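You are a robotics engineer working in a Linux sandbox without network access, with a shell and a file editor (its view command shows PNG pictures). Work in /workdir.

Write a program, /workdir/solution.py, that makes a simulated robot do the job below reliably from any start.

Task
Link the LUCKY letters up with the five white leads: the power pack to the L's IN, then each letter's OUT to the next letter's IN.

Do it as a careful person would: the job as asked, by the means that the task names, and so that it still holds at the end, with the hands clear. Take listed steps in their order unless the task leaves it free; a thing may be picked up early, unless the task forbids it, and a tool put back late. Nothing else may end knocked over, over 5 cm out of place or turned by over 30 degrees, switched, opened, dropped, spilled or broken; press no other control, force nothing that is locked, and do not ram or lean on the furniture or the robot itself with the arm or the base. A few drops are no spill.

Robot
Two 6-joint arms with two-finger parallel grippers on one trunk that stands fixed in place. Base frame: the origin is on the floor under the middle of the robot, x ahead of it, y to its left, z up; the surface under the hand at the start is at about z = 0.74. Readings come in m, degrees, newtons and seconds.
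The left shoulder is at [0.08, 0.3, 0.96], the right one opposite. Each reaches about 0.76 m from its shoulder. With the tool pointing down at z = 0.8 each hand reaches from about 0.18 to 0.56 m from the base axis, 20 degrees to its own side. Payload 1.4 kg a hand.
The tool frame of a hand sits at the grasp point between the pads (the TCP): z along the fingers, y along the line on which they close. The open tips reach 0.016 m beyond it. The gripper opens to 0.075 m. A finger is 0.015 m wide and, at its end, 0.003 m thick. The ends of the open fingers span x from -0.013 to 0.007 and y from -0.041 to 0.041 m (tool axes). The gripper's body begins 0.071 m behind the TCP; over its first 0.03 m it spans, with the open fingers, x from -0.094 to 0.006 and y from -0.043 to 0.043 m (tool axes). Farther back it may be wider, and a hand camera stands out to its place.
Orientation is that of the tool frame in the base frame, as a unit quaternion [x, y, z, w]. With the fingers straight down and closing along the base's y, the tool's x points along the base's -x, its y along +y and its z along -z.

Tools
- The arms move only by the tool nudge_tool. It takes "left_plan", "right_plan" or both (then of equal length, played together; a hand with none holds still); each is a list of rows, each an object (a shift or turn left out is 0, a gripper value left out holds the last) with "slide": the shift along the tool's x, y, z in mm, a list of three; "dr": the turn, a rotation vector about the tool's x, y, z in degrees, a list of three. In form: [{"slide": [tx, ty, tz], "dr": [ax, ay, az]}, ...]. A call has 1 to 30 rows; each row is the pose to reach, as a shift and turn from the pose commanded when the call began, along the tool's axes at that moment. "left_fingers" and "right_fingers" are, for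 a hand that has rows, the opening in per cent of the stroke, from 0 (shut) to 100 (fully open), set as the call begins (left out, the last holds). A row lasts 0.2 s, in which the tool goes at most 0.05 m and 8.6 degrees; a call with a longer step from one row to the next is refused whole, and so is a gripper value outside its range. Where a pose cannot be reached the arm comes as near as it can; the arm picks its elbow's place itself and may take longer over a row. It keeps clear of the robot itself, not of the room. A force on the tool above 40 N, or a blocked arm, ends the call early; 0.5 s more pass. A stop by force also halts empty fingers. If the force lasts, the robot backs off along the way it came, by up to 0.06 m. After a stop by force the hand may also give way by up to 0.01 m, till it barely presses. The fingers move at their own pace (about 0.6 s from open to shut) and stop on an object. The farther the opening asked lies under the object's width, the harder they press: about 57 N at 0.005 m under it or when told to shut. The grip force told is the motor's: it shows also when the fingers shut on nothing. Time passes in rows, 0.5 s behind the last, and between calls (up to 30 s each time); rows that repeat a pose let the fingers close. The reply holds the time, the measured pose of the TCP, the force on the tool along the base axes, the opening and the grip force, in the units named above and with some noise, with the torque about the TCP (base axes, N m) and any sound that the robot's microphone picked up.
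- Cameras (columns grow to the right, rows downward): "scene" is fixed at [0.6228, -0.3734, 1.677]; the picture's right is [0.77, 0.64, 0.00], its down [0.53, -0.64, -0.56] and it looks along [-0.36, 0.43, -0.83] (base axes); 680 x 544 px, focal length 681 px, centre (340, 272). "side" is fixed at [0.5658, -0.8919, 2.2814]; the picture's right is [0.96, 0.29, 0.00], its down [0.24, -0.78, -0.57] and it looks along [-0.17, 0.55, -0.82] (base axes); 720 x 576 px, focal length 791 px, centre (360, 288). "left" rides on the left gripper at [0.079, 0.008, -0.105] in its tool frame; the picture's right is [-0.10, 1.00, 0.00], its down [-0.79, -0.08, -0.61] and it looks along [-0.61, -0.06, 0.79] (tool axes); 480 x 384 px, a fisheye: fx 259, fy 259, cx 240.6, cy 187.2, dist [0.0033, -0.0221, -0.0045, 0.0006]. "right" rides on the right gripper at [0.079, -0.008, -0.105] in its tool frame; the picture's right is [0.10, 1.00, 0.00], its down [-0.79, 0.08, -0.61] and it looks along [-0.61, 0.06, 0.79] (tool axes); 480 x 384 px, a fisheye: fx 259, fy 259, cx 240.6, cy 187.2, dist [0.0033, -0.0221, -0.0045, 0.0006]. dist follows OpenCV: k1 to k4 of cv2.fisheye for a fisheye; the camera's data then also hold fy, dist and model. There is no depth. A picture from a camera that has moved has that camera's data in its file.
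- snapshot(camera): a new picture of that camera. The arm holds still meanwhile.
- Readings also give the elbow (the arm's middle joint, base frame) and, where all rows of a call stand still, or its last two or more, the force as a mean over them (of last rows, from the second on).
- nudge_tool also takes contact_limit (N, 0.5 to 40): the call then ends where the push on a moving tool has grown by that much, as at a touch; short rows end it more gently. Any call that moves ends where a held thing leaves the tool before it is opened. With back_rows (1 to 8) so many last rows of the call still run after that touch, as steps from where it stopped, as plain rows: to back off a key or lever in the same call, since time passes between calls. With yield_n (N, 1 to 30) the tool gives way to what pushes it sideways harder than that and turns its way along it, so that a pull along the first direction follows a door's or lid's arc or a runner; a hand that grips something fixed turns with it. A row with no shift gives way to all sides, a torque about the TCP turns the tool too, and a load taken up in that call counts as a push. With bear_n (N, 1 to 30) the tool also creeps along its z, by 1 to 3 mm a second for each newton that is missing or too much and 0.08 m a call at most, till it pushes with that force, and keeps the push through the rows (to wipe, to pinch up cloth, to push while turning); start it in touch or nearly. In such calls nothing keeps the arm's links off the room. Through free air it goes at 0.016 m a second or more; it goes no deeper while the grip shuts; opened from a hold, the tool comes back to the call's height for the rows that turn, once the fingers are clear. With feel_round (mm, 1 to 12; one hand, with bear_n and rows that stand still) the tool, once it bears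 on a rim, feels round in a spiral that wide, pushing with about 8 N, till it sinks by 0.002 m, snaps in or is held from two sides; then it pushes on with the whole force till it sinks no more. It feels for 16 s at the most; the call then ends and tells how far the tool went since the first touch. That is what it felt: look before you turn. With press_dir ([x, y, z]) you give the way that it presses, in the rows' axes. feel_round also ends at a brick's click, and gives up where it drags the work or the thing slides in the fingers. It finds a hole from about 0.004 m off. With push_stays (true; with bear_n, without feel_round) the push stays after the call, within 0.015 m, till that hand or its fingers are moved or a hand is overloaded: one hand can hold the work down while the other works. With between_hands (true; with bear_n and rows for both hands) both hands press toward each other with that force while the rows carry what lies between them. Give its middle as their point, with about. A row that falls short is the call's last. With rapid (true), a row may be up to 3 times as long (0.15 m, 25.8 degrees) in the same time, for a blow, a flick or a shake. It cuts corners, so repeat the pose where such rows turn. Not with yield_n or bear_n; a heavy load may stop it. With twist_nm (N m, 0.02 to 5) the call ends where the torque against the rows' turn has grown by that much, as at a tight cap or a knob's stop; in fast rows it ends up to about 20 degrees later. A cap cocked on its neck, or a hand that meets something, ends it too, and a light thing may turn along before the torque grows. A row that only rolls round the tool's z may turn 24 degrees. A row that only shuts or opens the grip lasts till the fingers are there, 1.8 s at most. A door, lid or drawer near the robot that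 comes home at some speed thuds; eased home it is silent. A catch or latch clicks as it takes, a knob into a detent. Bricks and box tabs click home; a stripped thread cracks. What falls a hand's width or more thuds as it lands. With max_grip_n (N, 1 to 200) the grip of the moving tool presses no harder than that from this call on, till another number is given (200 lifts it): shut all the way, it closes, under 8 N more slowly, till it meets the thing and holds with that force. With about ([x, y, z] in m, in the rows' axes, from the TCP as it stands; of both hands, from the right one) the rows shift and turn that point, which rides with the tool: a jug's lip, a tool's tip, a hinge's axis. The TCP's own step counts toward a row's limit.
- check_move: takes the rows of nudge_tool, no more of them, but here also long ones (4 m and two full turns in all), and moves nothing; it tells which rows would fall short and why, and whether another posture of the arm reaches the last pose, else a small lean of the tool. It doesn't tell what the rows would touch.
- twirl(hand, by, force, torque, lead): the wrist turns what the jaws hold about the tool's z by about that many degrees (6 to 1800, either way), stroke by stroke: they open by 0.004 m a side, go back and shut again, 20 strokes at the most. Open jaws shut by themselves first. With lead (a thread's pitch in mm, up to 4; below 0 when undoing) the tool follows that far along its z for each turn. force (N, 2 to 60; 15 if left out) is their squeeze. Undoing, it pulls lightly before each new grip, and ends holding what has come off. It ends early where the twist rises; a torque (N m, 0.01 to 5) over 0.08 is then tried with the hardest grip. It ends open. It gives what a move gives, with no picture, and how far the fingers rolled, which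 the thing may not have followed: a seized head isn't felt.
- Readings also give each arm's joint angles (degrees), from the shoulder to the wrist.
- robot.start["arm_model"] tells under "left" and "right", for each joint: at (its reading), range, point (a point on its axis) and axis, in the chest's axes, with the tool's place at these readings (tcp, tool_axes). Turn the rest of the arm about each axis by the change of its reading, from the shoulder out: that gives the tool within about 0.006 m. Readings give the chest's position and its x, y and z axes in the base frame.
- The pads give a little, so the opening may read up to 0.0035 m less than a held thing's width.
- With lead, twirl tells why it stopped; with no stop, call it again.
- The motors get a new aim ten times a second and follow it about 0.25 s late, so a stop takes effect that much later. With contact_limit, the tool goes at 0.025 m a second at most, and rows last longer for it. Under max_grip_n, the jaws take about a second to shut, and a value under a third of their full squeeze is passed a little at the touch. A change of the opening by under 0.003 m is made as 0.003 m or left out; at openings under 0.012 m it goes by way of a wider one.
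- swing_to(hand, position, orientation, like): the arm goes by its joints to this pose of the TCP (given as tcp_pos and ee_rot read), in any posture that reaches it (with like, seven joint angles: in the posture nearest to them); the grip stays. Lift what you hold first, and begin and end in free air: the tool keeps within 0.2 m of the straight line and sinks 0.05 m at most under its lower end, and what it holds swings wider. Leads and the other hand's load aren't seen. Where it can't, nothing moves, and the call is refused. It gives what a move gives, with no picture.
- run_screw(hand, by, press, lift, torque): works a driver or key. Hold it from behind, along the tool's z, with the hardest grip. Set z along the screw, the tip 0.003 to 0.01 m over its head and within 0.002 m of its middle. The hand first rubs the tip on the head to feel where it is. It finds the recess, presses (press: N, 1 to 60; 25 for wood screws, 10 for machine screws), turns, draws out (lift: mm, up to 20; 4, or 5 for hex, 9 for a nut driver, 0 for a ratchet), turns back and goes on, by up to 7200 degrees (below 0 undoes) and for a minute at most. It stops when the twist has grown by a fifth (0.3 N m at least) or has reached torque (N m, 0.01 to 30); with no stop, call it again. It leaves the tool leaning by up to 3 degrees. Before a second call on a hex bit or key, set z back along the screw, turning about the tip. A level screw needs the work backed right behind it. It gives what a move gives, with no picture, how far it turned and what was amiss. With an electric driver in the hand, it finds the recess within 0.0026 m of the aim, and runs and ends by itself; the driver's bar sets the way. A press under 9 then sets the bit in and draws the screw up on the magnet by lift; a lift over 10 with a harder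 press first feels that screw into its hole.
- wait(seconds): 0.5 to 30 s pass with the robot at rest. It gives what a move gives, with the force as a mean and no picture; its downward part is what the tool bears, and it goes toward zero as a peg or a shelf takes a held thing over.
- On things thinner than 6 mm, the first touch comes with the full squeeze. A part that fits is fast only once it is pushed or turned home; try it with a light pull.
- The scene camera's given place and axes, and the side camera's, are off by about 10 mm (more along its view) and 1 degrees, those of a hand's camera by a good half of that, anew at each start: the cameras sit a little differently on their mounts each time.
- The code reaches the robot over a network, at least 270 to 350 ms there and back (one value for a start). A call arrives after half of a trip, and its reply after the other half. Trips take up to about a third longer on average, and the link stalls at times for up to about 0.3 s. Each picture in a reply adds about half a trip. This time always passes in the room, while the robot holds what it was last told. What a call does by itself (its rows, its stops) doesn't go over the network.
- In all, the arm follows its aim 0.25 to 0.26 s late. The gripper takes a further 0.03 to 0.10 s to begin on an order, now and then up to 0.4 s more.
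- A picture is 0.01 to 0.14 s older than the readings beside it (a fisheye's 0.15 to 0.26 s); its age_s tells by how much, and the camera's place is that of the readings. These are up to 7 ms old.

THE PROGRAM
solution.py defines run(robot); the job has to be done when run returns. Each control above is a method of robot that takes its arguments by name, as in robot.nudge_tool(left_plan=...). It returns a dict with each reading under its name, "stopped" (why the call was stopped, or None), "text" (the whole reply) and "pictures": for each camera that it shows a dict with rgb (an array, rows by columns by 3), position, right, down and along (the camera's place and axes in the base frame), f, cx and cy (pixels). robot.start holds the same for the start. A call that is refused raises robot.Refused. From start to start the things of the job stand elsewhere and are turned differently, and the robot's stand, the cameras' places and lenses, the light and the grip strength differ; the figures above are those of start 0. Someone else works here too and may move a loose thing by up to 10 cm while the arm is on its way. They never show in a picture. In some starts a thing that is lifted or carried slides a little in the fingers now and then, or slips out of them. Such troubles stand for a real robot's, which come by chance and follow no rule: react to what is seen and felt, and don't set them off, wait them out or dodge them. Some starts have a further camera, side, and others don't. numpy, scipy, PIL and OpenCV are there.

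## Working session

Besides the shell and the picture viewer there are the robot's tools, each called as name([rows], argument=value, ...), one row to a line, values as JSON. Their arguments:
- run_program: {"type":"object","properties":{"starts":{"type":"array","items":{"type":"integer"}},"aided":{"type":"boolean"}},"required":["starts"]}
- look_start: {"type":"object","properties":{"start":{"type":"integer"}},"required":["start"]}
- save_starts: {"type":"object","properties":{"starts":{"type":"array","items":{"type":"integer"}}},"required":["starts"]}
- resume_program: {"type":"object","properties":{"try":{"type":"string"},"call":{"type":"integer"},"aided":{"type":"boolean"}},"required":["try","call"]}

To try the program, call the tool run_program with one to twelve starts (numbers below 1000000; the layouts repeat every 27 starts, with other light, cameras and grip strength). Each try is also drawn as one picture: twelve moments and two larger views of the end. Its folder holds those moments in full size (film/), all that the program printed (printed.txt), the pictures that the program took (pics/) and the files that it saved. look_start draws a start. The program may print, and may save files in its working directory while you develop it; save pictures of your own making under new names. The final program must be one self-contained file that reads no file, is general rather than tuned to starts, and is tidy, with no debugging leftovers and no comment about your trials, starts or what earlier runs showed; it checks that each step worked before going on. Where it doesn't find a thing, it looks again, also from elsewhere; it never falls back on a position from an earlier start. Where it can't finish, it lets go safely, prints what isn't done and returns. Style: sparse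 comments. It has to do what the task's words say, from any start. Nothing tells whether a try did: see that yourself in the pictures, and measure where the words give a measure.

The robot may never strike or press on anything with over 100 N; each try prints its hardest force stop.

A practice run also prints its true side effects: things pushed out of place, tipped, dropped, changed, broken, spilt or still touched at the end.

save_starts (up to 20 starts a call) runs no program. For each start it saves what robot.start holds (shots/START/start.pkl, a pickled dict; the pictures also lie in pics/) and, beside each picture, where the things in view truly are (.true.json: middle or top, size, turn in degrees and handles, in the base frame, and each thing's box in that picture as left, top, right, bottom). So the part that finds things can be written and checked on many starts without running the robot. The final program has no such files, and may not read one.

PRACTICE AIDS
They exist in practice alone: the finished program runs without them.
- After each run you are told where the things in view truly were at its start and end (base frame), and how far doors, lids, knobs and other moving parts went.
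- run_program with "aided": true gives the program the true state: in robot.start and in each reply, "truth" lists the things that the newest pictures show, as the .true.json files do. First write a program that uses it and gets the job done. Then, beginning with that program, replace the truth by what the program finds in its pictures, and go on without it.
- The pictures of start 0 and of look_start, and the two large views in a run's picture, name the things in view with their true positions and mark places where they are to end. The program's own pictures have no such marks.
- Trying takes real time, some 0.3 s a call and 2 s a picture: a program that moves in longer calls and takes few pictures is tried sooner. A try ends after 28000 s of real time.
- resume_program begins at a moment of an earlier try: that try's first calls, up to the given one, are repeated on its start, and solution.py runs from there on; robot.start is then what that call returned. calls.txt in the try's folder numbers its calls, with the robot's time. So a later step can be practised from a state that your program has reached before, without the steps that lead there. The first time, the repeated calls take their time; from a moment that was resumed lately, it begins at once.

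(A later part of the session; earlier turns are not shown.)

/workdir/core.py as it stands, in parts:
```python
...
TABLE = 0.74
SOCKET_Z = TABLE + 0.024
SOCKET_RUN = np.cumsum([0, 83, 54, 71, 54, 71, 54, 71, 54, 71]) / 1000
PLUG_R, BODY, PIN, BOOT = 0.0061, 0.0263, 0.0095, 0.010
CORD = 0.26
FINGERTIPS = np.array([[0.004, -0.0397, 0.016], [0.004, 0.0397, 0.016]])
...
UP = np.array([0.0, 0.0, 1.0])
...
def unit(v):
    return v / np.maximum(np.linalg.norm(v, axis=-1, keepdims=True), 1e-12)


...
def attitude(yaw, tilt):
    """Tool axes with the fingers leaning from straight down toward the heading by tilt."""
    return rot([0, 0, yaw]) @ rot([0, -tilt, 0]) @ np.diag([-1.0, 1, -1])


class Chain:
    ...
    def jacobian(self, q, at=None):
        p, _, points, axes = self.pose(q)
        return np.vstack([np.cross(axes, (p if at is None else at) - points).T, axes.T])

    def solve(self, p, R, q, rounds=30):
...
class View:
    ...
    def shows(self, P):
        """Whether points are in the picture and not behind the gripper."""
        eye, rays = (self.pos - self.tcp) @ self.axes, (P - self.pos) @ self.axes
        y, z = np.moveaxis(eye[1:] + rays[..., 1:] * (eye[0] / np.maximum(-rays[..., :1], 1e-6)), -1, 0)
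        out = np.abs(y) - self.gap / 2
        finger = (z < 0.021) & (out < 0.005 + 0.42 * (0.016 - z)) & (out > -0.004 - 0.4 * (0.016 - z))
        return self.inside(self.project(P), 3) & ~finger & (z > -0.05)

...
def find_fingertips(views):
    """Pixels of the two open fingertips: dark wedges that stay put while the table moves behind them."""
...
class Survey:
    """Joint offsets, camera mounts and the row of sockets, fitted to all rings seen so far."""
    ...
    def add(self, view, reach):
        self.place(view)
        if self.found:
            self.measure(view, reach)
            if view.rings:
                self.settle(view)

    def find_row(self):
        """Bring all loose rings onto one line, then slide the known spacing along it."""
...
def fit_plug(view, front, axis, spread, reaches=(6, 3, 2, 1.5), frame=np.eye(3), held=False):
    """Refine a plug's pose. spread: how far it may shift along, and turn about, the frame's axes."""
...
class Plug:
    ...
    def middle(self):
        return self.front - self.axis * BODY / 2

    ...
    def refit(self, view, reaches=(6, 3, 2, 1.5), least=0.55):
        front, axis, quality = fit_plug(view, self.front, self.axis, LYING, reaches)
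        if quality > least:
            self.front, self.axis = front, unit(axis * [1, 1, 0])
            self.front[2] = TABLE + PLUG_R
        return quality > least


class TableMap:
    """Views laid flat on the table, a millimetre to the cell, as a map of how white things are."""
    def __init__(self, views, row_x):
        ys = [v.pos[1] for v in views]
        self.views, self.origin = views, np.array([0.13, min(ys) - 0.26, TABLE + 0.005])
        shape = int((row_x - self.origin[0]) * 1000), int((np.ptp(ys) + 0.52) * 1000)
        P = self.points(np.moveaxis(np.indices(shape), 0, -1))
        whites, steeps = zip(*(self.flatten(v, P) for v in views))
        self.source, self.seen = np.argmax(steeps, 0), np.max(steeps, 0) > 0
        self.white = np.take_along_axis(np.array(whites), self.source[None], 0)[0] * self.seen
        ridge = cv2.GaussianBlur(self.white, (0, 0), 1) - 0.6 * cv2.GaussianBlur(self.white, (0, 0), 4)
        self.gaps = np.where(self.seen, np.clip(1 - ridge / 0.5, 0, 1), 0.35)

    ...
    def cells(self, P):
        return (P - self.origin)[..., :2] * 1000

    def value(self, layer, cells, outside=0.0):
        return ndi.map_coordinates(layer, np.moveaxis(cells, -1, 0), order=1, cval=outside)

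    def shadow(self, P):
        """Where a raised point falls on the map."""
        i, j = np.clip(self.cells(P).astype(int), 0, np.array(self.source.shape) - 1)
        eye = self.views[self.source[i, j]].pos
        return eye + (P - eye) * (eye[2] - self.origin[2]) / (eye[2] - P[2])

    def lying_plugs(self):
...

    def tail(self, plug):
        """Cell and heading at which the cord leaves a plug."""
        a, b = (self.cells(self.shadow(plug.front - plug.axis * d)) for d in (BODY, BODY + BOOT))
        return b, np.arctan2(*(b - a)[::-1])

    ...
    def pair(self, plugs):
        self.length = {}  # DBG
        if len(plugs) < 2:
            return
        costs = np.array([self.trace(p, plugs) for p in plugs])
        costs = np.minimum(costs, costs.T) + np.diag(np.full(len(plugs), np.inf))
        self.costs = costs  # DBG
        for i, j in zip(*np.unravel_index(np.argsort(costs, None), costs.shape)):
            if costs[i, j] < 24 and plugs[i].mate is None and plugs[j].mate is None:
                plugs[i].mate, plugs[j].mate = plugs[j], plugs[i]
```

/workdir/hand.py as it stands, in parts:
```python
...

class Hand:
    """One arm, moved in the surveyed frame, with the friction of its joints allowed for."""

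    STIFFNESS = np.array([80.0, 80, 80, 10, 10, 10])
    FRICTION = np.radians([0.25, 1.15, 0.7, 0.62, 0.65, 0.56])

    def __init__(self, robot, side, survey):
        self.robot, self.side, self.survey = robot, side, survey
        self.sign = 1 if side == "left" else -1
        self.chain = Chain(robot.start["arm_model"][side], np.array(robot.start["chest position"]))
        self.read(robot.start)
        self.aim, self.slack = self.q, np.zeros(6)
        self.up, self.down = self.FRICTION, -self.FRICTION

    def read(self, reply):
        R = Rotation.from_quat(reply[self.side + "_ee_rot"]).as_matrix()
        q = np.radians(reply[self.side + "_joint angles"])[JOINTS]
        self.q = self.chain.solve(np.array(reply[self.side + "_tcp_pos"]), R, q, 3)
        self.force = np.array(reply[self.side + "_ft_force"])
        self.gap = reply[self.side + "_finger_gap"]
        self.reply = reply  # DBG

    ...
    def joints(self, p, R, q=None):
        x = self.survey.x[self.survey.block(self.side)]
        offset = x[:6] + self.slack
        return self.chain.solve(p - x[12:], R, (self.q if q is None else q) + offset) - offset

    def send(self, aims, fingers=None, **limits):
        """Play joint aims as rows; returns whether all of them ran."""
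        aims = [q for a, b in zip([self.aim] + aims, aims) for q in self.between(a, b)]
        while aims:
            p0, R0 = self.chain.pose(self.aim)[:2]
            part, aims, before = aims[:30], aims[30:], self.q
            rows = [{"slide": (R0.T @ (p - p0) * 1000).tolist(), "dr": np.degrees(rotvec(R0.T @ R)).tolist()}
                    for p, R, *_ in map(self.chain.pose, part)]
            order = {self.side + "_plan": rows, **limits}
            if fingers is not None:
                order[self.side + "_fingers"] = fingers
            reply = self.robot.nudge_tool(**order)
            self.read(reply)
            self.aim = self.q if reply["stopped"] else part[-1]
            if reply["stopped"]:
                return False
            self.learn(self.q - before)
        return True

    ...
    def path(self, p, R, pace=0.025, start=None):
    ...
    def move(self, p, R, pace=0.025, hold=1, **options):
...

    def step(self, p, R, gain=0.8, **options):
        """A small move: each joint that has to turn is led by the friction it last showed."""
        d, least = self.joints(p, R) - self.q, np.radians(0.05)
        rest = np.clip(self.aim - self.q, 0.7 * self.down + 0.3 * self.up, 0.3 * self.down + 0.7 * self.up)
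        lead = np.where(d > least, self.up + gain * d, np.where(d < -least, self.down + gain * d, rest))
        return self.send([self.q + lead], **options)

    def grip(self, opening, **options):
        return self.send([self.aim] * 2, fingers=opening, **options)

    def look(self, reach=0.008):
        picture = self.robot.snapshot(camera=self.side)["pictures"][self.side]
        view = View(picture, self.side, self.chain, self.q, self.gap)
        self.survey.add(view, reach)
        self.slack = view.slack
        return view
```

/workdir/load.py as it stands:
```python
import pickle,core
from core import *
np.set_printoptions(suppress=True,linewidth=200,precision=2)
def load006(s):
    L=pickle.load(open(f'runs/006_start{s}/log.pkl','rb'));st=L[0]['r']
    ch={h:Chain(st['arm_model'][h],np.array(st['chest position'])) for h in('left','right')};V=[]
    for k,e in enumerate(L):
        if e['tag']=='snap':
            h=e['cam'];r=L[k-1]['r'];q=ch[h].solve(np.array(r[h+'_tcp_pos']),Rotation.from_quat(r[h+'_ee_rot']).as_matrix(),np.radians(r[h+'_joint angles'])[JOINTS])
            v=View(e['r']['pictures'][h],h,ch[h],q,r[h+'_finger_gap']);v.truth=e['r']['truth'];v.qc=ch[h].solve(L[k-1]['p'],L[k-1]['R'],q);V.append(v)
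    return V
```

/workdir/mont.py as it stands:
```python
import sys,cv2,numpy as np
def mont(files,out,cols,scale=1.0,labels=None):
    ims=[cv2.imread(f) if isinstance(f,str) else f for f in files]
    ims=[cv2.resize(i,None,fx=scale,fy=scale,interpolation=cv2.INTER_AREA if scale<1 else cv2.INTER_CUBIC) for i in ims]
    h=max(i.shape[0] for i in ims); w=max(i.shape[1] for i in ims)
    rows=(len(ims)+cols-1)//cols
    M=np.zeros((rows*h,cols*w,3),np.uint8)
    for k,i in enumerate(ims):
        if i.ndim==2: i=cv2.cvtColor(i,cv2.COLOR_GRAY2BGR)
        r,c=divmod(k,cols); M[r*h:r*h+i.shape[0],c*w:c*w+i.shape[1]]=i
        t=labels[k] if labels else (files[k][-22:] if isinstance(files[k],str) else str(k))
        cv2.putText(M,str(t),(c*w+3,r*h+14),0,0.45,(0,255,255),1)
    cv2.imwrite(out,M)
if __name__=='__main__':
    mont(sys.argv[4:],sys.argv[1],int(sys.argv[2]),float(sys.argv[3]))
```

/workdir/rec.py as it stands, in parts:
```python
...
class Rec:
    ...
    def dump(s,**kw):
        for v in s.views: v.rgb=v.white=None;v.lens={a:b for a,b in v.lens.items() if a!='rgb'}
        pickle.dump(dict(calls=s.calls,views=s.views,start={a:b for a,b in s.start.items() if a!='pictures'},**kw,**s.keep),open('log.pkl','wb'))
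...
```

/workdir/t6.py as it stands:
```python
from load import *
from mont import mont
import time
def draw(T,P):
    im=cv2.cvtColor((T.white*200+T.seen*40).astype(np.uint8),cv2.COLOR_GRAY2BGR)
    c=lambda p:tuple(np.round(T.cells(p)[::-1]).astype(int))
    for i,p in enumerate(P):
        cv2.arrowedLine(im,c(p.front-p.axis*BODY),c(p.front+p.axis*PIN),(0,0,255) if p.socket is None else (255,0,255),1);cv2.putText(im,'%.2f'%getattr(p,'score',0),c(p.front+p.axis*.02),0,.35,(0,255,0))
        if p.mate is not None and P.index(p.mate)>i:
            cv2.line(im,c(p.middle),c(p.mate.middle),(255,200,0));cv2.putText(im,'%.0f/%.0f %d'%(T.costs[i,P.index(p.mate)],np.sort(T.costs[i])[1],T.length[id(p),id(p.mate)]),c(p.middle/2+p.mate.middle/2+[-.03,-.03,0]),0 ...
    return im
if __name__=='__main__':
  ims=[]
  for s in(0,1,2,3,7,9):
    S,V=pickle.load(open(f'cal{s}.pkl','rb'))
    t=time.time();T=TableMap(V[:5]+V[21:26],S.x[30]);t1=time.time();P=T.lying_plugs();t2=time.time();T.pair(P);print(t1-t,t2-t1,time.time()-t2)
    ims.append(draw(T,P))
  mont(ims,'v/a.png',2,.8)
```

View /workdir/v/a.png

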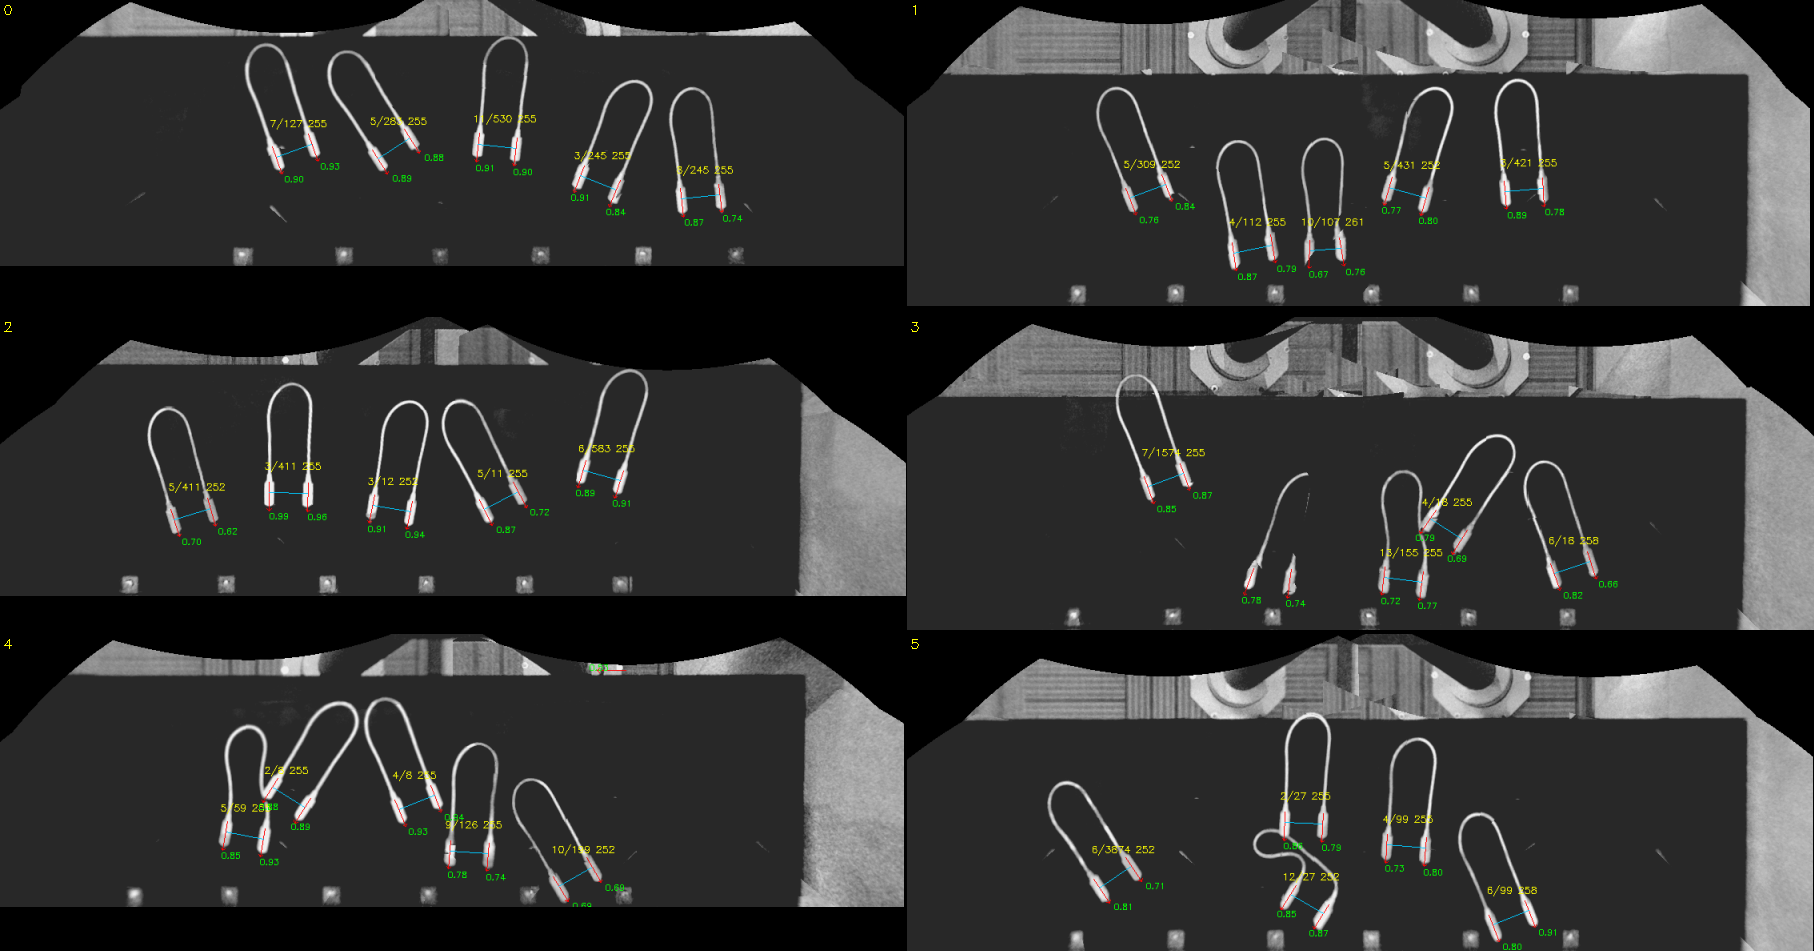

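```bash
cd /workdir && python3 - <<'E'
s=open('core.py').read()
s=s.replace("CORD = 0.26","CORD = 0.254").replace("self.gaps = np.where(self.seen, np.clip(1 - ridge / 0.5, 0, 1), 0.35)","self.gaps = np.where(self.seen, 3 * np.clip(1 - ridge / 0.5, 0, 1) ** 2, 0.4)")
s=s.replace("BODY, PIN, BOOT = 0.0061, 0.0263, 0.0095, 0.010","BODY, PIN, BOOT = 0.0061, 0.0263, 0.009, 0.010").replace("SOCKET_Z = TABLE + 0.024","SOCKET_Z = TABLE + 0.025")
s=s.replace('''    def tail(self''','''    def crowding(self, plug):
        """How much lies where the fingers would come down."""
        s, d = np.meshgrid(np.arange(0.003, 0.022, 0.001), np.r_[-16:-8, 9:17] / 1000)
        P = plug.front - s[..., None] * plug.axis + d[..., None] * np.cross(UP, plug.axis)
        return self.value(self.white, self.cells(P)).mean()

    def tail(self''')
s=s.replace("costs[i, j] < 24","costs[i, j] < 32")
open('core.py','w').write(s)
s=open('hand.py').read()
s=s.replace('''class Hand:''','''class Hand:''').replace('''    def __init__(self, robot, side, survey):''','''    HULL = np.array([[x, y * s, z] for s in (-1, 1) for x, y, z in [
        (-0.008, 0.015, 0.016), (-0.094, 0.043, -0.071), (0.006, 0.043, -0.071), (-0.094, 0.043, -0.101),
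        (0.1, 0.035, -0.09), (0.1, 0.035, -0.13), (-0.08, 0.04, -0.2), (-0.044, 0.045, -0.24)]])

    def __init__(self, robot, side, survey):''')
s=s.replace("        self.up, self.down = self.FRICTION, -self.FRICTION\n\n    def read","        self.up, self.down = self.FRICTION, -self.FRICTION\n        self.home, self.parked = self.q, True\n\n    def read")
s=s.replace('''    def send(''','''    def strain(self, p, R):
        """How awkward a pose is for this arm: inf if it is out of reach or too near the letters."""
        q = self.joints(p, R, self.home)
        p1, R1 = self.pose(q)
        margin = np.minimum(q - self.chain.range[:, 0], self.chain.range[:, 1] - q).min()
        hull = p + self.HULL @ R.T
        depth, run = ((hull - self.survey.sockets()[0]) @ np.array([self.survey.inward, self.survey.along]).T).T
        if (np.linalg.norm(p1 - p) + np.abs(R1 - R).max() > 1e-3 or margin < np.radians(4) or q[2] < np.radians(25)
                or depth[hull[:, 2] < LETTER_TOP].max(initial=-1) > 0.002 or (self.sign * hull[:, 1]).min() < -0.2
                or run.min() < -0.19 or run.max() > SOCKET_RUN[-1] + 0.2):
            return np.inf
        return 0.1 / margin + 0.3 / q[2] + max(0, 0.05 - self.sign * p[1]) * 8

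    def send(''')
s=s.replace('''    def step(''','''    def travel(self, p, R, **options):
        """Go there by way of a height at which the gripper's body clears the letters."""
        here, now = self.pose()
        self.parked = False
        if here[2] < 0.835 and not self.move(np.r_[here[0] - 0.008, here[1], 0.85], now, hold=0):
            return False
        if p[2] < 0.835 and not self.move(np.r_[p[0] - 0.008, p[1], 0.85], R, 0.035, hold=0, **options):
            return False
        return self.move(p, R, 0.035 if p[2] > 0.835 else 0.02, hold=3, **options)

    def step(''')
open('hand.py','w').write(s)
s=open('core.py').read().replace("SOCKET_RUN =","LETTER_TOP = TABLE + 0.18\nSOCKET_RUN =",1);open('core.py','w').write(s)
E
cat > job.py <<'E'
from hand import *
log = lambda *a: None  # DBG
note = lambda *a: None  # DBG

TILT = np.radians(46)
PINCH = np.array([-0.001, 0, 0.0115])
OPENING = 31
NAMES = ["power pack", "L", "U", "C", "K", "Y"]


def grasp_pose(plug, turn, tilt):
    R = attitude(plug.yaw + turn, tilt)
    return plug.front - plug.axis * 0.0115 - R @ PINCH, R


class Hold:
    """A plug between the fingers: its front and axis in the tool's frame."""

    def __init__(self, hand, plug, view):
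        self.hand = hand
        middle, self.axis = (plug.middle - view.tcp) @ view.axes * [1, 0, 1], unit(plug.axis @ view.axes * [1, 0, 1])
        self.front = middle + self.axis * BODY / 2

    def firm(self):
        return 0.0085 < self.hand.gap < 0.0128

    def check(self):
        """Look at the plug again; false if it has left the fingers or no longer sits in them well."""
        view = self.hand.look()
        if not self.firm():
            return False
        frame = view.axes @ np.array([self.axis, [0, 1, 0], np.cross(self.axis, [0, 1, 0])]).T
        spread = np.array([1e-4, 0.002, 0.002, 0.001, 0.04, 0.01])
        front, axis, quality = fit_plug(view, view.tcp + view.axes @ self.front, frame[:, 0], spread, (4, 2, 1.5), frame, True)
        free = fit_plug(view, front, axis, spread + [0.005, 0, 0, 0, 0, 0], (2, 1.5), frame, True)  # DBG
        log('   held', (front - view.tcp) @ view.axes * 1000, np.degrees([np.arctan2(*(axis @ view.axes)[[0, 2]]), (axis @ view.axes)[1]]), 'q %.2f gap %.1f along %.1f rings %d' % (quality, self.hand.gap * 1000, (free[0] - front) @ axis * 1000, len(view.rings)))  # DBG
        if quality > 0.5:
            self.front, self.axis = (front - view.tcp) @ view.axes, axis @ view.axes
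        return quality > 0.5

    @property
    def tilt(self):
        """The lean of the tool that holds the plug level."""
        return np.pi / 2 + np.arctan2(self.axis[0], self.axis[2])

    def tip(self):
        p, R = self.hand.pose()
        return p + R @ (self.front + self.axis * PIN)

    def pose(self, tip, R):
        return tip - R @ (self.front + self.axis * PIN), R


class Job:
    def __init__(self, robot):
        self.survey = Survey()
        self.hands = [Hand(robot, side, self.survey) for side in ("left", "right")]
        self.seated = set()

    def use(self, hand):
        for other in self.hands:
            if other is not hand:
                self.park(other)
        return hand

    def park(self, hand):
        if not hand.parked:
            hand.travel(np.array([0.3, 0.3 * hand.sign, 0.9]), attitude(0, 0))
            hand.parked = True

    def calibrate(self):
        stations = np.array([(32, 30, 87, 0, -10), (30, 15, 87, 0, -10), (30, 2, 86, -15, 5), (33, -5, 85, -20, 38),
                             (31, 10, 85, 25, 30), (36, 20, 84, -20, 38), (33, 27, 84, 10, 35), (30, 29, 88, 0, 0)])
        for shift in ((0, 0, 0), (2, -3, 1), (-2, -1, 2)):
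            for hand in self.hands:
                self.use(hand)
                for x, y, z, yaw, tilt in stations + np.r_[shift, 0, 0]:
                    R = attitude(np.radians(yaw * hand.sign), np.radians(tilt))
                    hand.travel(np.array([x, y * hand.sign, z]) / 100, R, fingers=100)
                    self.survey.views.append(hand.look())
                views = [v for v in self.survey.views if v.side == hand.side]
                tips = find_fingertips(views)
                if tips is not None:
                    self.survey.tips[hand.side] = views[0], tips
            if self.survey.find_row() and len(self.survey.tips) == 2:
                log('row', self.survey.trials, self.survey.x[30:] * 1000, *['\n    %s %s' % (np.degrees(x[:9]), x[9:] * 1000) for x in (self.survey.x[:15], self.survey.x[15:30])])  # DBG
                return True
            log('row not found', getattr(self.survey, 'trials', None), list(self.survey.tips))  # DBG
        return False

    def look_round(self, ys):
        """Map the table at these places along the row; returns the map and the plugs on it, paired."""
        survey, views = self.survey, []
        for y in ys:
            y = np.clip(y, survey.sockets()[-1, 1] - 0.05, survey.sockets()[0, 1] + 0.05)
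            hand = self.use(self.hands[int(y < 0)])
            for x, z, tilt in ((survey.x[30] - 0.105, 0.89, 15), (survey.x[30] - 0.2, 0.91, -3)):
                hand.travel(np.array([x, y, z]), attitude(0, np.radians(tilt)), fingers=0)
                views.append(hand.look())
        table = TableMap(views, survey.x[30])
        plugs = [p for p in (self.inspect(k, views) for k in range(10)) if p]
        shadows = [table.shadow(p.middle) for p in plugs]
        plugs += [p for p in table.lying_plugs() if all(np.linalg.norm(p.middle - s) > 0.012 for s in shadows)]
        table.pair(plugs)
        note(table, plugs)  # DBG
        return table, plugs

    def inspect(self, k, views):
        """The plug in socket k, if there is one in view; notes whether it is home."""
        socket, inward = self.survey.sockets()[k], self.survey.inward
        views = [v for v in views if v.shows(socket - np.outer([0, 0.03], inward)).all() and abs(v.pos[1] - socket[1]) < 0.16]
        if not views:
            return None
        view = min(views, key=lambda v: np.linalg.norm(v.pos - socket))
        spread = np.array([0.005, 0.001, 0.0003, 0.01, 0.03, 0.05])
        fits = [fit_plug(view, socket - inward * out, inward, spread, (3, 2, 1.5)) for out in (0.001, 0.005)]
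        front, axis, quality = max(fits, key=lambda f: f[2])
        out = (socket - front) @ inward
        self.seated.discard(k)
        if quality > 0.3: log('  socket', k, 'out %.1f q %.2f' % (out * 1000, quality), (front - socket)[1:] * 1000, 'dy %.2f' % (view.pos[1] - socket[1]))  # DBG
        if quality < 0.55 or out > PIN or abs((front - socket) @ self.survey.along) > 0.003:
            return None
        if out < 0.0022:
            self.seated.add(k)
        return Plug(front, inward, k)

    def take(self, hand, plug, turn, tilt):
        """Come down on a plug, looking on the way, and shut the fingers on it."""
        lying = plug.socket is None
        p, R = grasp_pose(plug, turn, tilt)
        if not self.use(hand).travel(p + UP * 0.05, R, fingers=OPENING):
            return None
        for height in (0.02, 0.004):
            view = hand.look()
            if lying and not plug.refit(view, (9, 5, 3, 2, 1.5), 0.45):
                log('  lost at', height)  # DBG
                return None
            p, R = grasp_pose(plug, turn, tilt)
            if not hand.move(p + UP * height, R, 0.008, hold=2):
                return None
            for _ in range(3):
                off = hand.pose()[0] - p
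                if abs(off @ R[:, 1]) < 0.0025 and np.linalg.norm(off[:2]) < 0.005:
                    break
                hand.step(p + UP * max(off[2], height), R)
        for _ in range(6):
            hand.step(p - UP * 0.0008 * lying, R)
            off = hand.pose()[0] - p
            log('  down', off * 1000, hand.force)  # DBG
            if abs(off[2]) < 0.001 and np.linalg.norm(off[:2]) < 0.0025:
                break
        view = hand.look()
        if lying and not plug.refit(view, (4, 2, 1.5), 0.45):
            log('  no refit at the grasp')  # DBG
        hold = Hold(hand, plug, view)
        hand.grip(0)
        log('  shut', hold.front * 1000, hand.gap)  # DBG
        return hold if hold.firm() else None

    def let_go(self, hand):
        hand.send([hand.q] * 2, fingers=OPENING + 6)
        p, R = hand.pose()
        hand.move(p + UP * 0.03 - self.survey.inward * 0.002, R, 0.01)

    def carry(self, hold, p, R):
        """Lift the plug over the others and bring the tool above a pose."""
        hand, here = hold.hand, hold.hand.pose()
        lift = np.r_[min(here[0][0], self.survey.x[30] - 0.05), here[0][1], SOCKET_Z + 0.027]
        return (hand.move(lift, here[1], 0.008) and hold.check()
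                and hand.move(np.r_[p[:2], lift[2]], R, 0.014, hold=2) and hold.check())

    def put_down(self, hold):
        hand = hold.hand
        p, R = hand.pose()
        if hand.gap > 0.003:
            p = np.r_[min(p[0], self.survey.x[30] - 0.055), p[1:]]
            hand.move(p, R, 0.008)
            hand.move(np.r_[p[:2], TABLE + PLUG_R + 0.001 - (R @ PINCH)[2]], R, 0.008)
        self.let_go(hand)

    def miss(self, hold, k):
        """The pin's tip against the mouth of a socket: inward, along the row, up."""
        return np.array([self.survey.inward, self.survey.along, UP]) @ (hold.tip() - self.survey.sockets()[k])

    def facing(self, hold, k, out, bias=np.zeros(3)):
        survey = self.survey
        return hold.pose(survey.sockets()[k] - survey.inward * out + bias, attitude(survey.yaw, hold.tilt))

    def line_up(self, hold, k, bias):
        hand = hold.hand
        for _ in range(16):
            if not hold.check():
                return False
            miss = self.miss(hold, k) - [0, bias @ self.survey.along, bias[2]]
            off = np.linalg.norm(miss[1:])
            log('  line', miss * 1000, hand.force)  # DBG
            if off < 0.0008 and miss[0] > -0.0022:
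                break
            hand.step(*self.facing(hold, k, 0.001 if off < 0.0025 else 0.003, bias))
        return True

    def press(self, hold, k):
        """Push straight in with a growing force, which the soft joints get as a lead on their aims."""
        hand, inward = hold.hand, self.survey.inward
        J = hand.chain.jacobian(hand.q, hold.tip())
        slide, lead = np.linalg.solve(J, np.r_[inward, 0, 0, 0]), J[:3].T @ inward / hand.STIFFNESS
        first = depth = self.miss(hold, k)[0]
        rest, home = hand.q + np.where(slide > 0, hand.up, hand.down) * np.clip(np.abs(slide) / 1.5, 0, 1), False
        for force in range(2, 28, 2):
            if not hand.send([rest + slide * (max(depth, 0) - first) + lead * force] * 2) or not hold.check():
                break
            last, depth = depth, self.miss(hold, k)[0]
            log('  press', force, self.miss(hold, k) * 1000, hand.force)  # DBG
            if home or np.linalg.norm(hand.force) > 36 or (force >= 12 and depth < 0.002):
                break
            home = depth > PIN - 0.0003
        hand.send([(hand.aim + hand.q) / 2, hand.q, hand.q])
        return depth

    def plug_in(self, hold, k):
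        hand = hold.hand
        if not self.carry(hold, *self.facing(hold, k, 0.02)):
            return False
        for bias in np.array([(0, 0, 0), (0, 0, 0), (0, 0, 1.2), (0, 0, -1.2)]) / 1000:
            if abs(hold.tilt - TILT) > np.radians(6) or not hand.move(*self.facing(hold, k, 0.007), 0.006):
                return False
            if not self.line_up(hold, k, bias):
                return False
            if self.press(hold, k) > 0.0035:
                return True
        return False

    def plan(self, plug, k):
        """The arm and the grasp from which a plug can go straight into socket k."""
        ways = []
        seat = grasp_pose(Plug(self.survey.sockets()[k], self.survey.inward), 0, TILT)
        for hand in self.hands:
            for turn in np.radians([0, -10, 10, -20, 20] if plug.socket is None else [0]):
                strain = hand.strain(*grasp_pose(plug, turn, TILT)) + hand.strain(*seat)
                ways.append((strain + 2 * abs(turn), hand, turn))
        strain, hand, turn = min(ways, key=lambda w: w[0])
        log('plan', k, plug.front * 1000, 'yaw %.0f' % np.degrees(plug.yaw), hand.side, 'turn %.0f strain %.2f' % (np.degrees(turn), strain))  # DBG
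        return (hand, turn) if np.isfinite(strain) else None

    def choose(self, table, plugs, n):
        """The plug to handle next for link n, and its socket."""
        ends, sockets = (2 * n, 2 * n + 1), self.survey.sockets()
        inside = [p for p in plugs if p.socket in ends]
        for plug in inside:
            if plug.socket not in self.seated:
                return plug, plug.socket
        if inside:
            mate = inside[0].mate
            return (mate, sum(ends) - inside[0].socket) if mate and mate.socket is None else None
        free = [p for p in plugs if p.socket is None and p.mate and p.mate.socket is None]
        if not free:
            return None
        first = max(free, key=lambda p: (p.middle + p.mate.middle) @ [0.3, 1, 0])
        lead = sorted((first, first.mate), key=lambda p: -p.middle[1])

        def cost(plug, k, side):
            apart = sockets[k] - plug.mate.front
            return np.linalg.norm(apart[:2]) + 2 * max(0, 0.05 - side * apart[1]) + 0.5 * table.crowding(plug)

        return min(zip(lead, ends, (1, -1)), key=lambda c: cost(*c))[:2]

    def link(self, n):
        y, lost = self.survey.sockets()[2 * n:2 * n + 2, 1].mean(), 0
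        for _ in range(8):
            table, plugs = self.look_round(y + np.array([[0], [0.07, -0.07], [0.2, 0.03, -0.14]][min(lost, 2)]))
            if {2 * n, 2 * n + 1} <= self.seated:
                return True
            choice = self.choose(table, plugs, n)
            way = choice and self.plan(*choice)
            lost = 0 if way else lost + 1
            if lost > 2:
                break
            if not way:
                continue
            (plug, k), (hand, turn) = choice, way
            hold = self.take(hand, plug, turn, TILT)
            if hold and plug.socket is not None:
                self.press(hold, k)
            if hold and plug.socket is None and not self.plug_in(hold, k):
                log('FAILED', k)  # DBG
                self.put_down(hold)
            else:
                self.let_go(hand)
        return False

    def work(self):
        if not self.calibrate():
            return print("Not done: the sockets were not found.")
        for n in range(5):
            if not self.link(n):
                print(f"Not done: {NAMES[n]} to {NAMES[n + 1]}.")
        for hand in self.hands:
            self.park(hand)
E
cat > devrun.py <<'E'
import job,hand,core,cv2,numpy as np,traceback,time
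from rec import Rec
from t6 import draw
def go(robot):
    robot=Rec(robot);job.log=robot.log;n=[0]
    def note(T,P):
        cv2.imwrite('map%02d.png'%n[0],draw(T,P)[::-1,::-1] if 0 else draw(T,P));robot.log('MAP',n[0],[(p.socket,*np.round(p.front[:2]*1000).astype(int).tolist(),round(np.degrees(p.yaw)),P.index(p.mate) if p.mate else None) for p in P]);n[0]+=1
    job.note=note;J=job.Job(robot)
    try: J.work()
    finally: robot.dump(S=J.survey)
E
cat > solution.py <<'E'
import sys; sys.path.insert(0,'/workdir')
from devrun import go
def run(robot): go(robot)
E
python3 -c "import devrun"
```

```text
(no output)
```

run_program(starts=[0], aided=true)

```text
start 0: the program crashed; ended at 629 s after 557 calls; force stops 0; side effects: none; picture: runs/010_start0/film.png
truly, at the start (base frame, m): link lead middle [0.304, 0.309, 0.743]; barrel plug middle [0.384, 0.342, 0.746], turned -83.0 degrees; barrel plug middle [0.389, 0.294, 0.746], turned -83.0 degrees; link lead middle [0.292, 0.221, 0.743]; barrel plug middle [0.377, 0.212, 0.746], turned -112.0 degrees; barrel plug middle [0.36, 0.168, 0.746], turned -112.0 degrees; link lead middle [0.24, 0.073, 0.743]; barrel plug middle [0.325, 0.088, 0.746], turned -96.0 degrees; barrel plug middle [0.32, 0.04, 0.746], turned -96.0 degrees; link lead middle [0.254, -0.11, 0.743]; barrel plug middle [0.312, -0.046, 0.746], turned -58.0 degrees; barrel plug middle [0.337, -0.086, 0.746], turned -58.0 degrees; link lead middle [0.249, -0.217, 0.743]; barrel plug middle [0.32, -0.169, 0.746], turned -72.0 degrees; barrel plug middle [0.335, -0.214, 0.746], turned -72.0 degrees; peg board middle [0.375, -0.475, 0.856], turned 0.0 degrees
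truly, at the end (base frame, m): link lead middle [0.38, 0.314, 0.754]; barrel plug middle [0.461, 0.355, 0.766], turned -90.0 degrees; barrel plug middle [0.461, 0.272, 0.766], turned -90.0 degrees; link lead middle [0.38, 0.182, 0.756]; barrel plug middle [0.461, 0.218, 0.766], turned -90.0 degrees; barrel plug middle [0.461, 0.147, 0.767], turned -90.0 degrees; link lead middle [0.24, 0.073, 0.743]; barrel plug middle [0.325, 0.088, 0.746], turned -96.0 degrees; barrel plug middle [0.32, 0.04, 0.746], turned -96.0 degrees; link lead middle [0.254, -0.11, 0.743]; barrel plug middle [0.312, -0.046, 0.746], turned -58.0 degrees; barrel plug middle [0.337, -0.086, 0.746], turned -58.0 degrees; link lead middle [0.249, -0.217, 0.743]; barrel plug middle [0.32, -0.169, 0.746], turned -72.0 degrees; barrel plug middle [0.335, -0.214, 0.746], turned -72.0 degrees; peg board middle [0.375, -0.475, 0.856], turned 0.0 degrees
Traceback (most recent call last):
  File "solution.py", line 3, in run
    def run(robot): go(robot)
                    ~~^^^^^^^
  File "/workdir/devrun.py", line 9, in go
    try: J.work()
         ~~~~~~^^
  File "/workdir/job.py", line 295, in work
    if not self.link(n):
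           ~~~~~~~~~^^^
  File "/workdir/job.py", line 288, in link
    self.let_go(hand)
    ~~~~~~~~~~~^^^^^^
  File "/workdir/job.py", line 161, in let_go
    hand.send([hand.q] * 2, fingers=OPENING + 6)
    ~~~~~~~~~^^^^^^^^^^^^^^^^^^^^^^^^^^^^^^^^^^^
  File "/workdir/hand.py", line 65, in send
    reply = self.robot.nudge_tool(**order)
  File "/workdir/rec.py", line 12, in call
    r=getattr(s.robot,k)(**kw)
Refused: row 1 steps farther than a row can; nothing moved
```

```bash
cd /workdir && d=$(ls -d runs/* | tail -1); grep -v "held\|line\|press\|down" $d/out.txt | cut -c1-230 | head -90
```

```text
[33] row (np.int64(86), 86, 86) [464.28 358.38   1.24] 
    [ 0.56  0.65  0.15  1.83  1.67 -2.09 -0.31  0.06  0.04] [1.93 2.73 4.06 1.19 1.   1.27] 
    [ 0.02  0.72  0.2   0.89 -0.6   6.14 -0.58 -0.19 -0.15] [ 2.09  5.95 11.24 -1.19 -1.    2.73]
[38]   socket 1 out -1.3 q 0.40 [0.76 0.02] dy 0.05
[38]   socket 2 out -1.0 q 0.43 [ 0.42 -0.04] dy 0.11
[38] MAP 0 [(None, 393, 299, 6, 4), (None, 380, 210, -22, 2), (None, 366, 163, -20, 1), (None, 330, 84, -8, None), (None, 387, 347, 6, 0)]
[38] plan 0 [386.98 347.03 746.1 ] yaw 6 left turn 0 strain 0.80
[49]   shut [-9.94  0.   21.96] 0.0111
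[97]   socket 0 out -1.2 q 1.00 [-0.14 -0.2 ] dy -0.03
[97]   socket 1 out -1.3 q 0.34 [0.52 0.01] dy 0.05
[97]   socket 2 out -1.1 q 0.38 [ 0.58 -0.03] dy 0.10
[97] MAP 1 [(0, 466, 358, 0, 1), (None, 405, 281, -31, 0), (None, 380, 210, -22, 3), (None, 363, 165, -21, 2), (None, 329, 87, -7, None)]
[97] plan 1 [404.99 281.03 746.1 ] yaw -31 left turn 0 strain 0.65
[107]   shut [-6.73 -0.   18.48] 0.0109
[251] STOP stopped in row 2 (left hand): the arm was blocked; the commanded pose is now the measured one
[259]   socket 0 out -0.6 q 0.94 [-0.31 -0.1 ] dy -0.03
[259]   socket 1 out -0.0 q 1.00 [-0.52  0.13] dy 0.05
[259]   socket 2 out -1.4 q 0.37 [-0.32  0.09] dy 0.11
[259] MAP 2 [(0, 465, 358, 0, 1), (1, 464, 275, 0, 0), (None, 380, 210, -22, 3), (None, 361, 163, -28, 2), (None, 330, 85, -5, None)]
[263]   socket 1 out -0.1 q 1.00 [-0.26  0.23] dy -0.08
[263]   socket 3 out -1.4 q 0.39 [-0.17  0.09] dy 0.05
[263]   socket 4 out -1.1 q 0.36 [0.56 0.01] dy 0.10
[263] MAP 3 [(1, 465, 275, 0, None), (None, 362, 166, -22, 5), (None, 329, 89, -7, 3), (None, 324, 39, -7, 2), (None, 315, -37, 33, None), (None, 380, 210, -22, 1), (None, 470, 281, -9, None)]
[263] plan 3 [362.37 165.57 746.1 ] yaw -22 left turn 0 strain 0.77
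[274]   shut [-7.9   0.   21.11] 0.0111
[340]   socket 0 out -1.0 q 1.00 [ 0.15 -0.18] dy -0.16
[340]   socket 1 out -0.4 q 1.00 [-0.29  0.29] dy -0.08
[340]   socket 3 out -1.1 q 0.31 [-0.68  0.08] dy 0.05
[340]   socket 4 out -1.2 q 0.30 [-0.45  0.08] dy 0.10
[340] MAP 4 [(0, 465, 359, 0, None), (1, 465, 275, 0, 6), (None, 324, 40, -6, 3), (None, 329, 89, -6, 2), (None, 452, 153, 18, 7), (None, 314, -37, 33, None), (None, 468, 375, 12, 1), (None, 398, 230, 39, 4)]
[340] plan 2 [397.85 230.45 746.1 ] yaw 39 left turn 0 strain 0.57
[350]   shut [-8.28  0.   19.72] 0.0113
[392]   socket 1 out -0.4 q 1.00 [-0.45  0.13] dy -0.08
[392]   socket 2 out -0.8 q 1.00 [-0.41 -0.02] dy -0.02
[392]   socket 3 out -1.5 q 0.41 [-0.39  0.11] dy 0.05
[392]   socket 4 out -1.2 q 0.33 [-0.32  0.07] dy 0.10
[392] MAP 5 [(1, 465, 275, 0, None), (2, 465, 221, 0, 4), (None, 329, 89, -6, 3), (None, 324, 40, -7, 2), (None, 451, 150, -6, 1), (None, 315, -37, 34, None)]
[392] plan 3 [451.24 150.14 746.1 ] yaw -6 left turn 0 strain 0.54
[402]   shut [-8.08 -0.   18.71] 0.0111
[468] FAILED 3
[477]   socket 1 out -0.4 q 1.00 [-0.49  0.3 ] dy -0.08
[477]   socket 2 out -0.7 q 1.00 [-0.41  0.03] dy -0.02
[477]   socket 3 out -1.5 q 0.33 [-0.85  0.09] dy 0.05
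[477] MAP 6 [(1, 465, 275, 0, None), (2, 465, 221, 0, 2), (None, 435, 152, -13, 1), (None, 329, 89, -6, 4), (None, 324, 40, -7, 3), (None, 315, -37, 33, None)]
[477] plan 3 [435.45 152.41 746.1 ] yaw -13 left turn 0 strain 0.56
[486]   shut [-9.53  0.   20.66] 0.0109
[532]   socket 1 out -0.5 q 1.00 [-0.54  0.13] dy -0.08
[532]   socket 2 out -0.6 q 1.00 [-0.53  0.02] dy -0.02
[532]   socket 3 out -1.0 q 1.00 [-0.52 -0.07] dy 0.05
[532]   socket 4 out -1.2 q 0.35 [-0.58  0.1 ] dy 0.10
[532] MAP 7 [(1, 465, 275, 0, None), (2, 465, 221, 0, 2), (3, 466, 150, 0, 1), (None, 329, 89, -6, 4), (None, 324, 40, -6, 3), (None, 315, -37, 33, None), (None, 463, 282, 0, 7), (None, 466, 374, 11, 6)]
[536]   socket 2 out -0.8 q 1.00 [0.32 0.08] dy -0.15
[536]   socket 3 out -0.9 q 1.00 [ 0.36 -0.04] dy -0.08
[536]   socket 6 out -1.2 q 0.38 [-0.23  0.08] dy 0.10
[536] MAP 8 [(2, 465, 222, 0, 1), (3, 465, 151, 0, 0), (None, 324, 42, -7, 3), (None, 329, 90, -7, 2), (None, 314, -36, 33, 5), (None, 340, -77, 32, 4), (None, 324, -164, 17, None), (None, 472, 291, 2, None)]
[536] plan 5 [323.56  41.59 746.1 ] yaw -7 left turn 0 strain 0.78
[555]   no refit at the grasp
[556]   shut [  5.     0.   167.69] 0.0
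```

```bash
cd /workdir && d=$(ls -d runs/* | tail -1); grep -v "held\|socket\|MAP" $d/out.txt | cut -c1-150 | awk 'NR>3' | head -175 | sed 's/  */ /g' | paste - - | column -t -s$'\t'; tail -12 $d/out.txt | cut -c1-150; python3 mont.py v/a.png 3 1 $d/map*.png
```

```text
[536]   socket 3 out -0.9 q 1.00 [ 0.36 -0.04] dy -0.08
[536]   socket 6 out -1.2 q 0.38 [-0.23  0.08] dy 0.10
[536] MAP 8 [(2, 465, 222, 0, 1), (3, 465, 151, 0, 0), (None, 324, 42, -7, 3), (None, 329, 90, -7, 2), (None, 314, -36, 33, 5), (None, 340, -77, 32, 4
[536] plan 5 [323.56  41.59 746.1 ] yaw -7 left turn 0 strain 0.78
[549]   down [-19.82   5.23  94.91] [-2.6  1.2  2.2]
[550]   down [-19.72   5.22  94.91] [-2.7  2.   1.8]
[551]   down [-19.72   5.22  94.91] [-2.8  2.2  1.7]
[552]   down [-19.63   5.22  94.91] [-1.6  1.   1.8]
[553]   down [-51.25  63.29 105.44] [ 0.  -2.2 -0.3]
[554]   down [-85.19 114.72 109.91] [ 2.7 -1.8  1.9]
[555]   no refit at the grasp
[556]   shut [  5.     0.   167.69] 0.0bash: column: command not found
```

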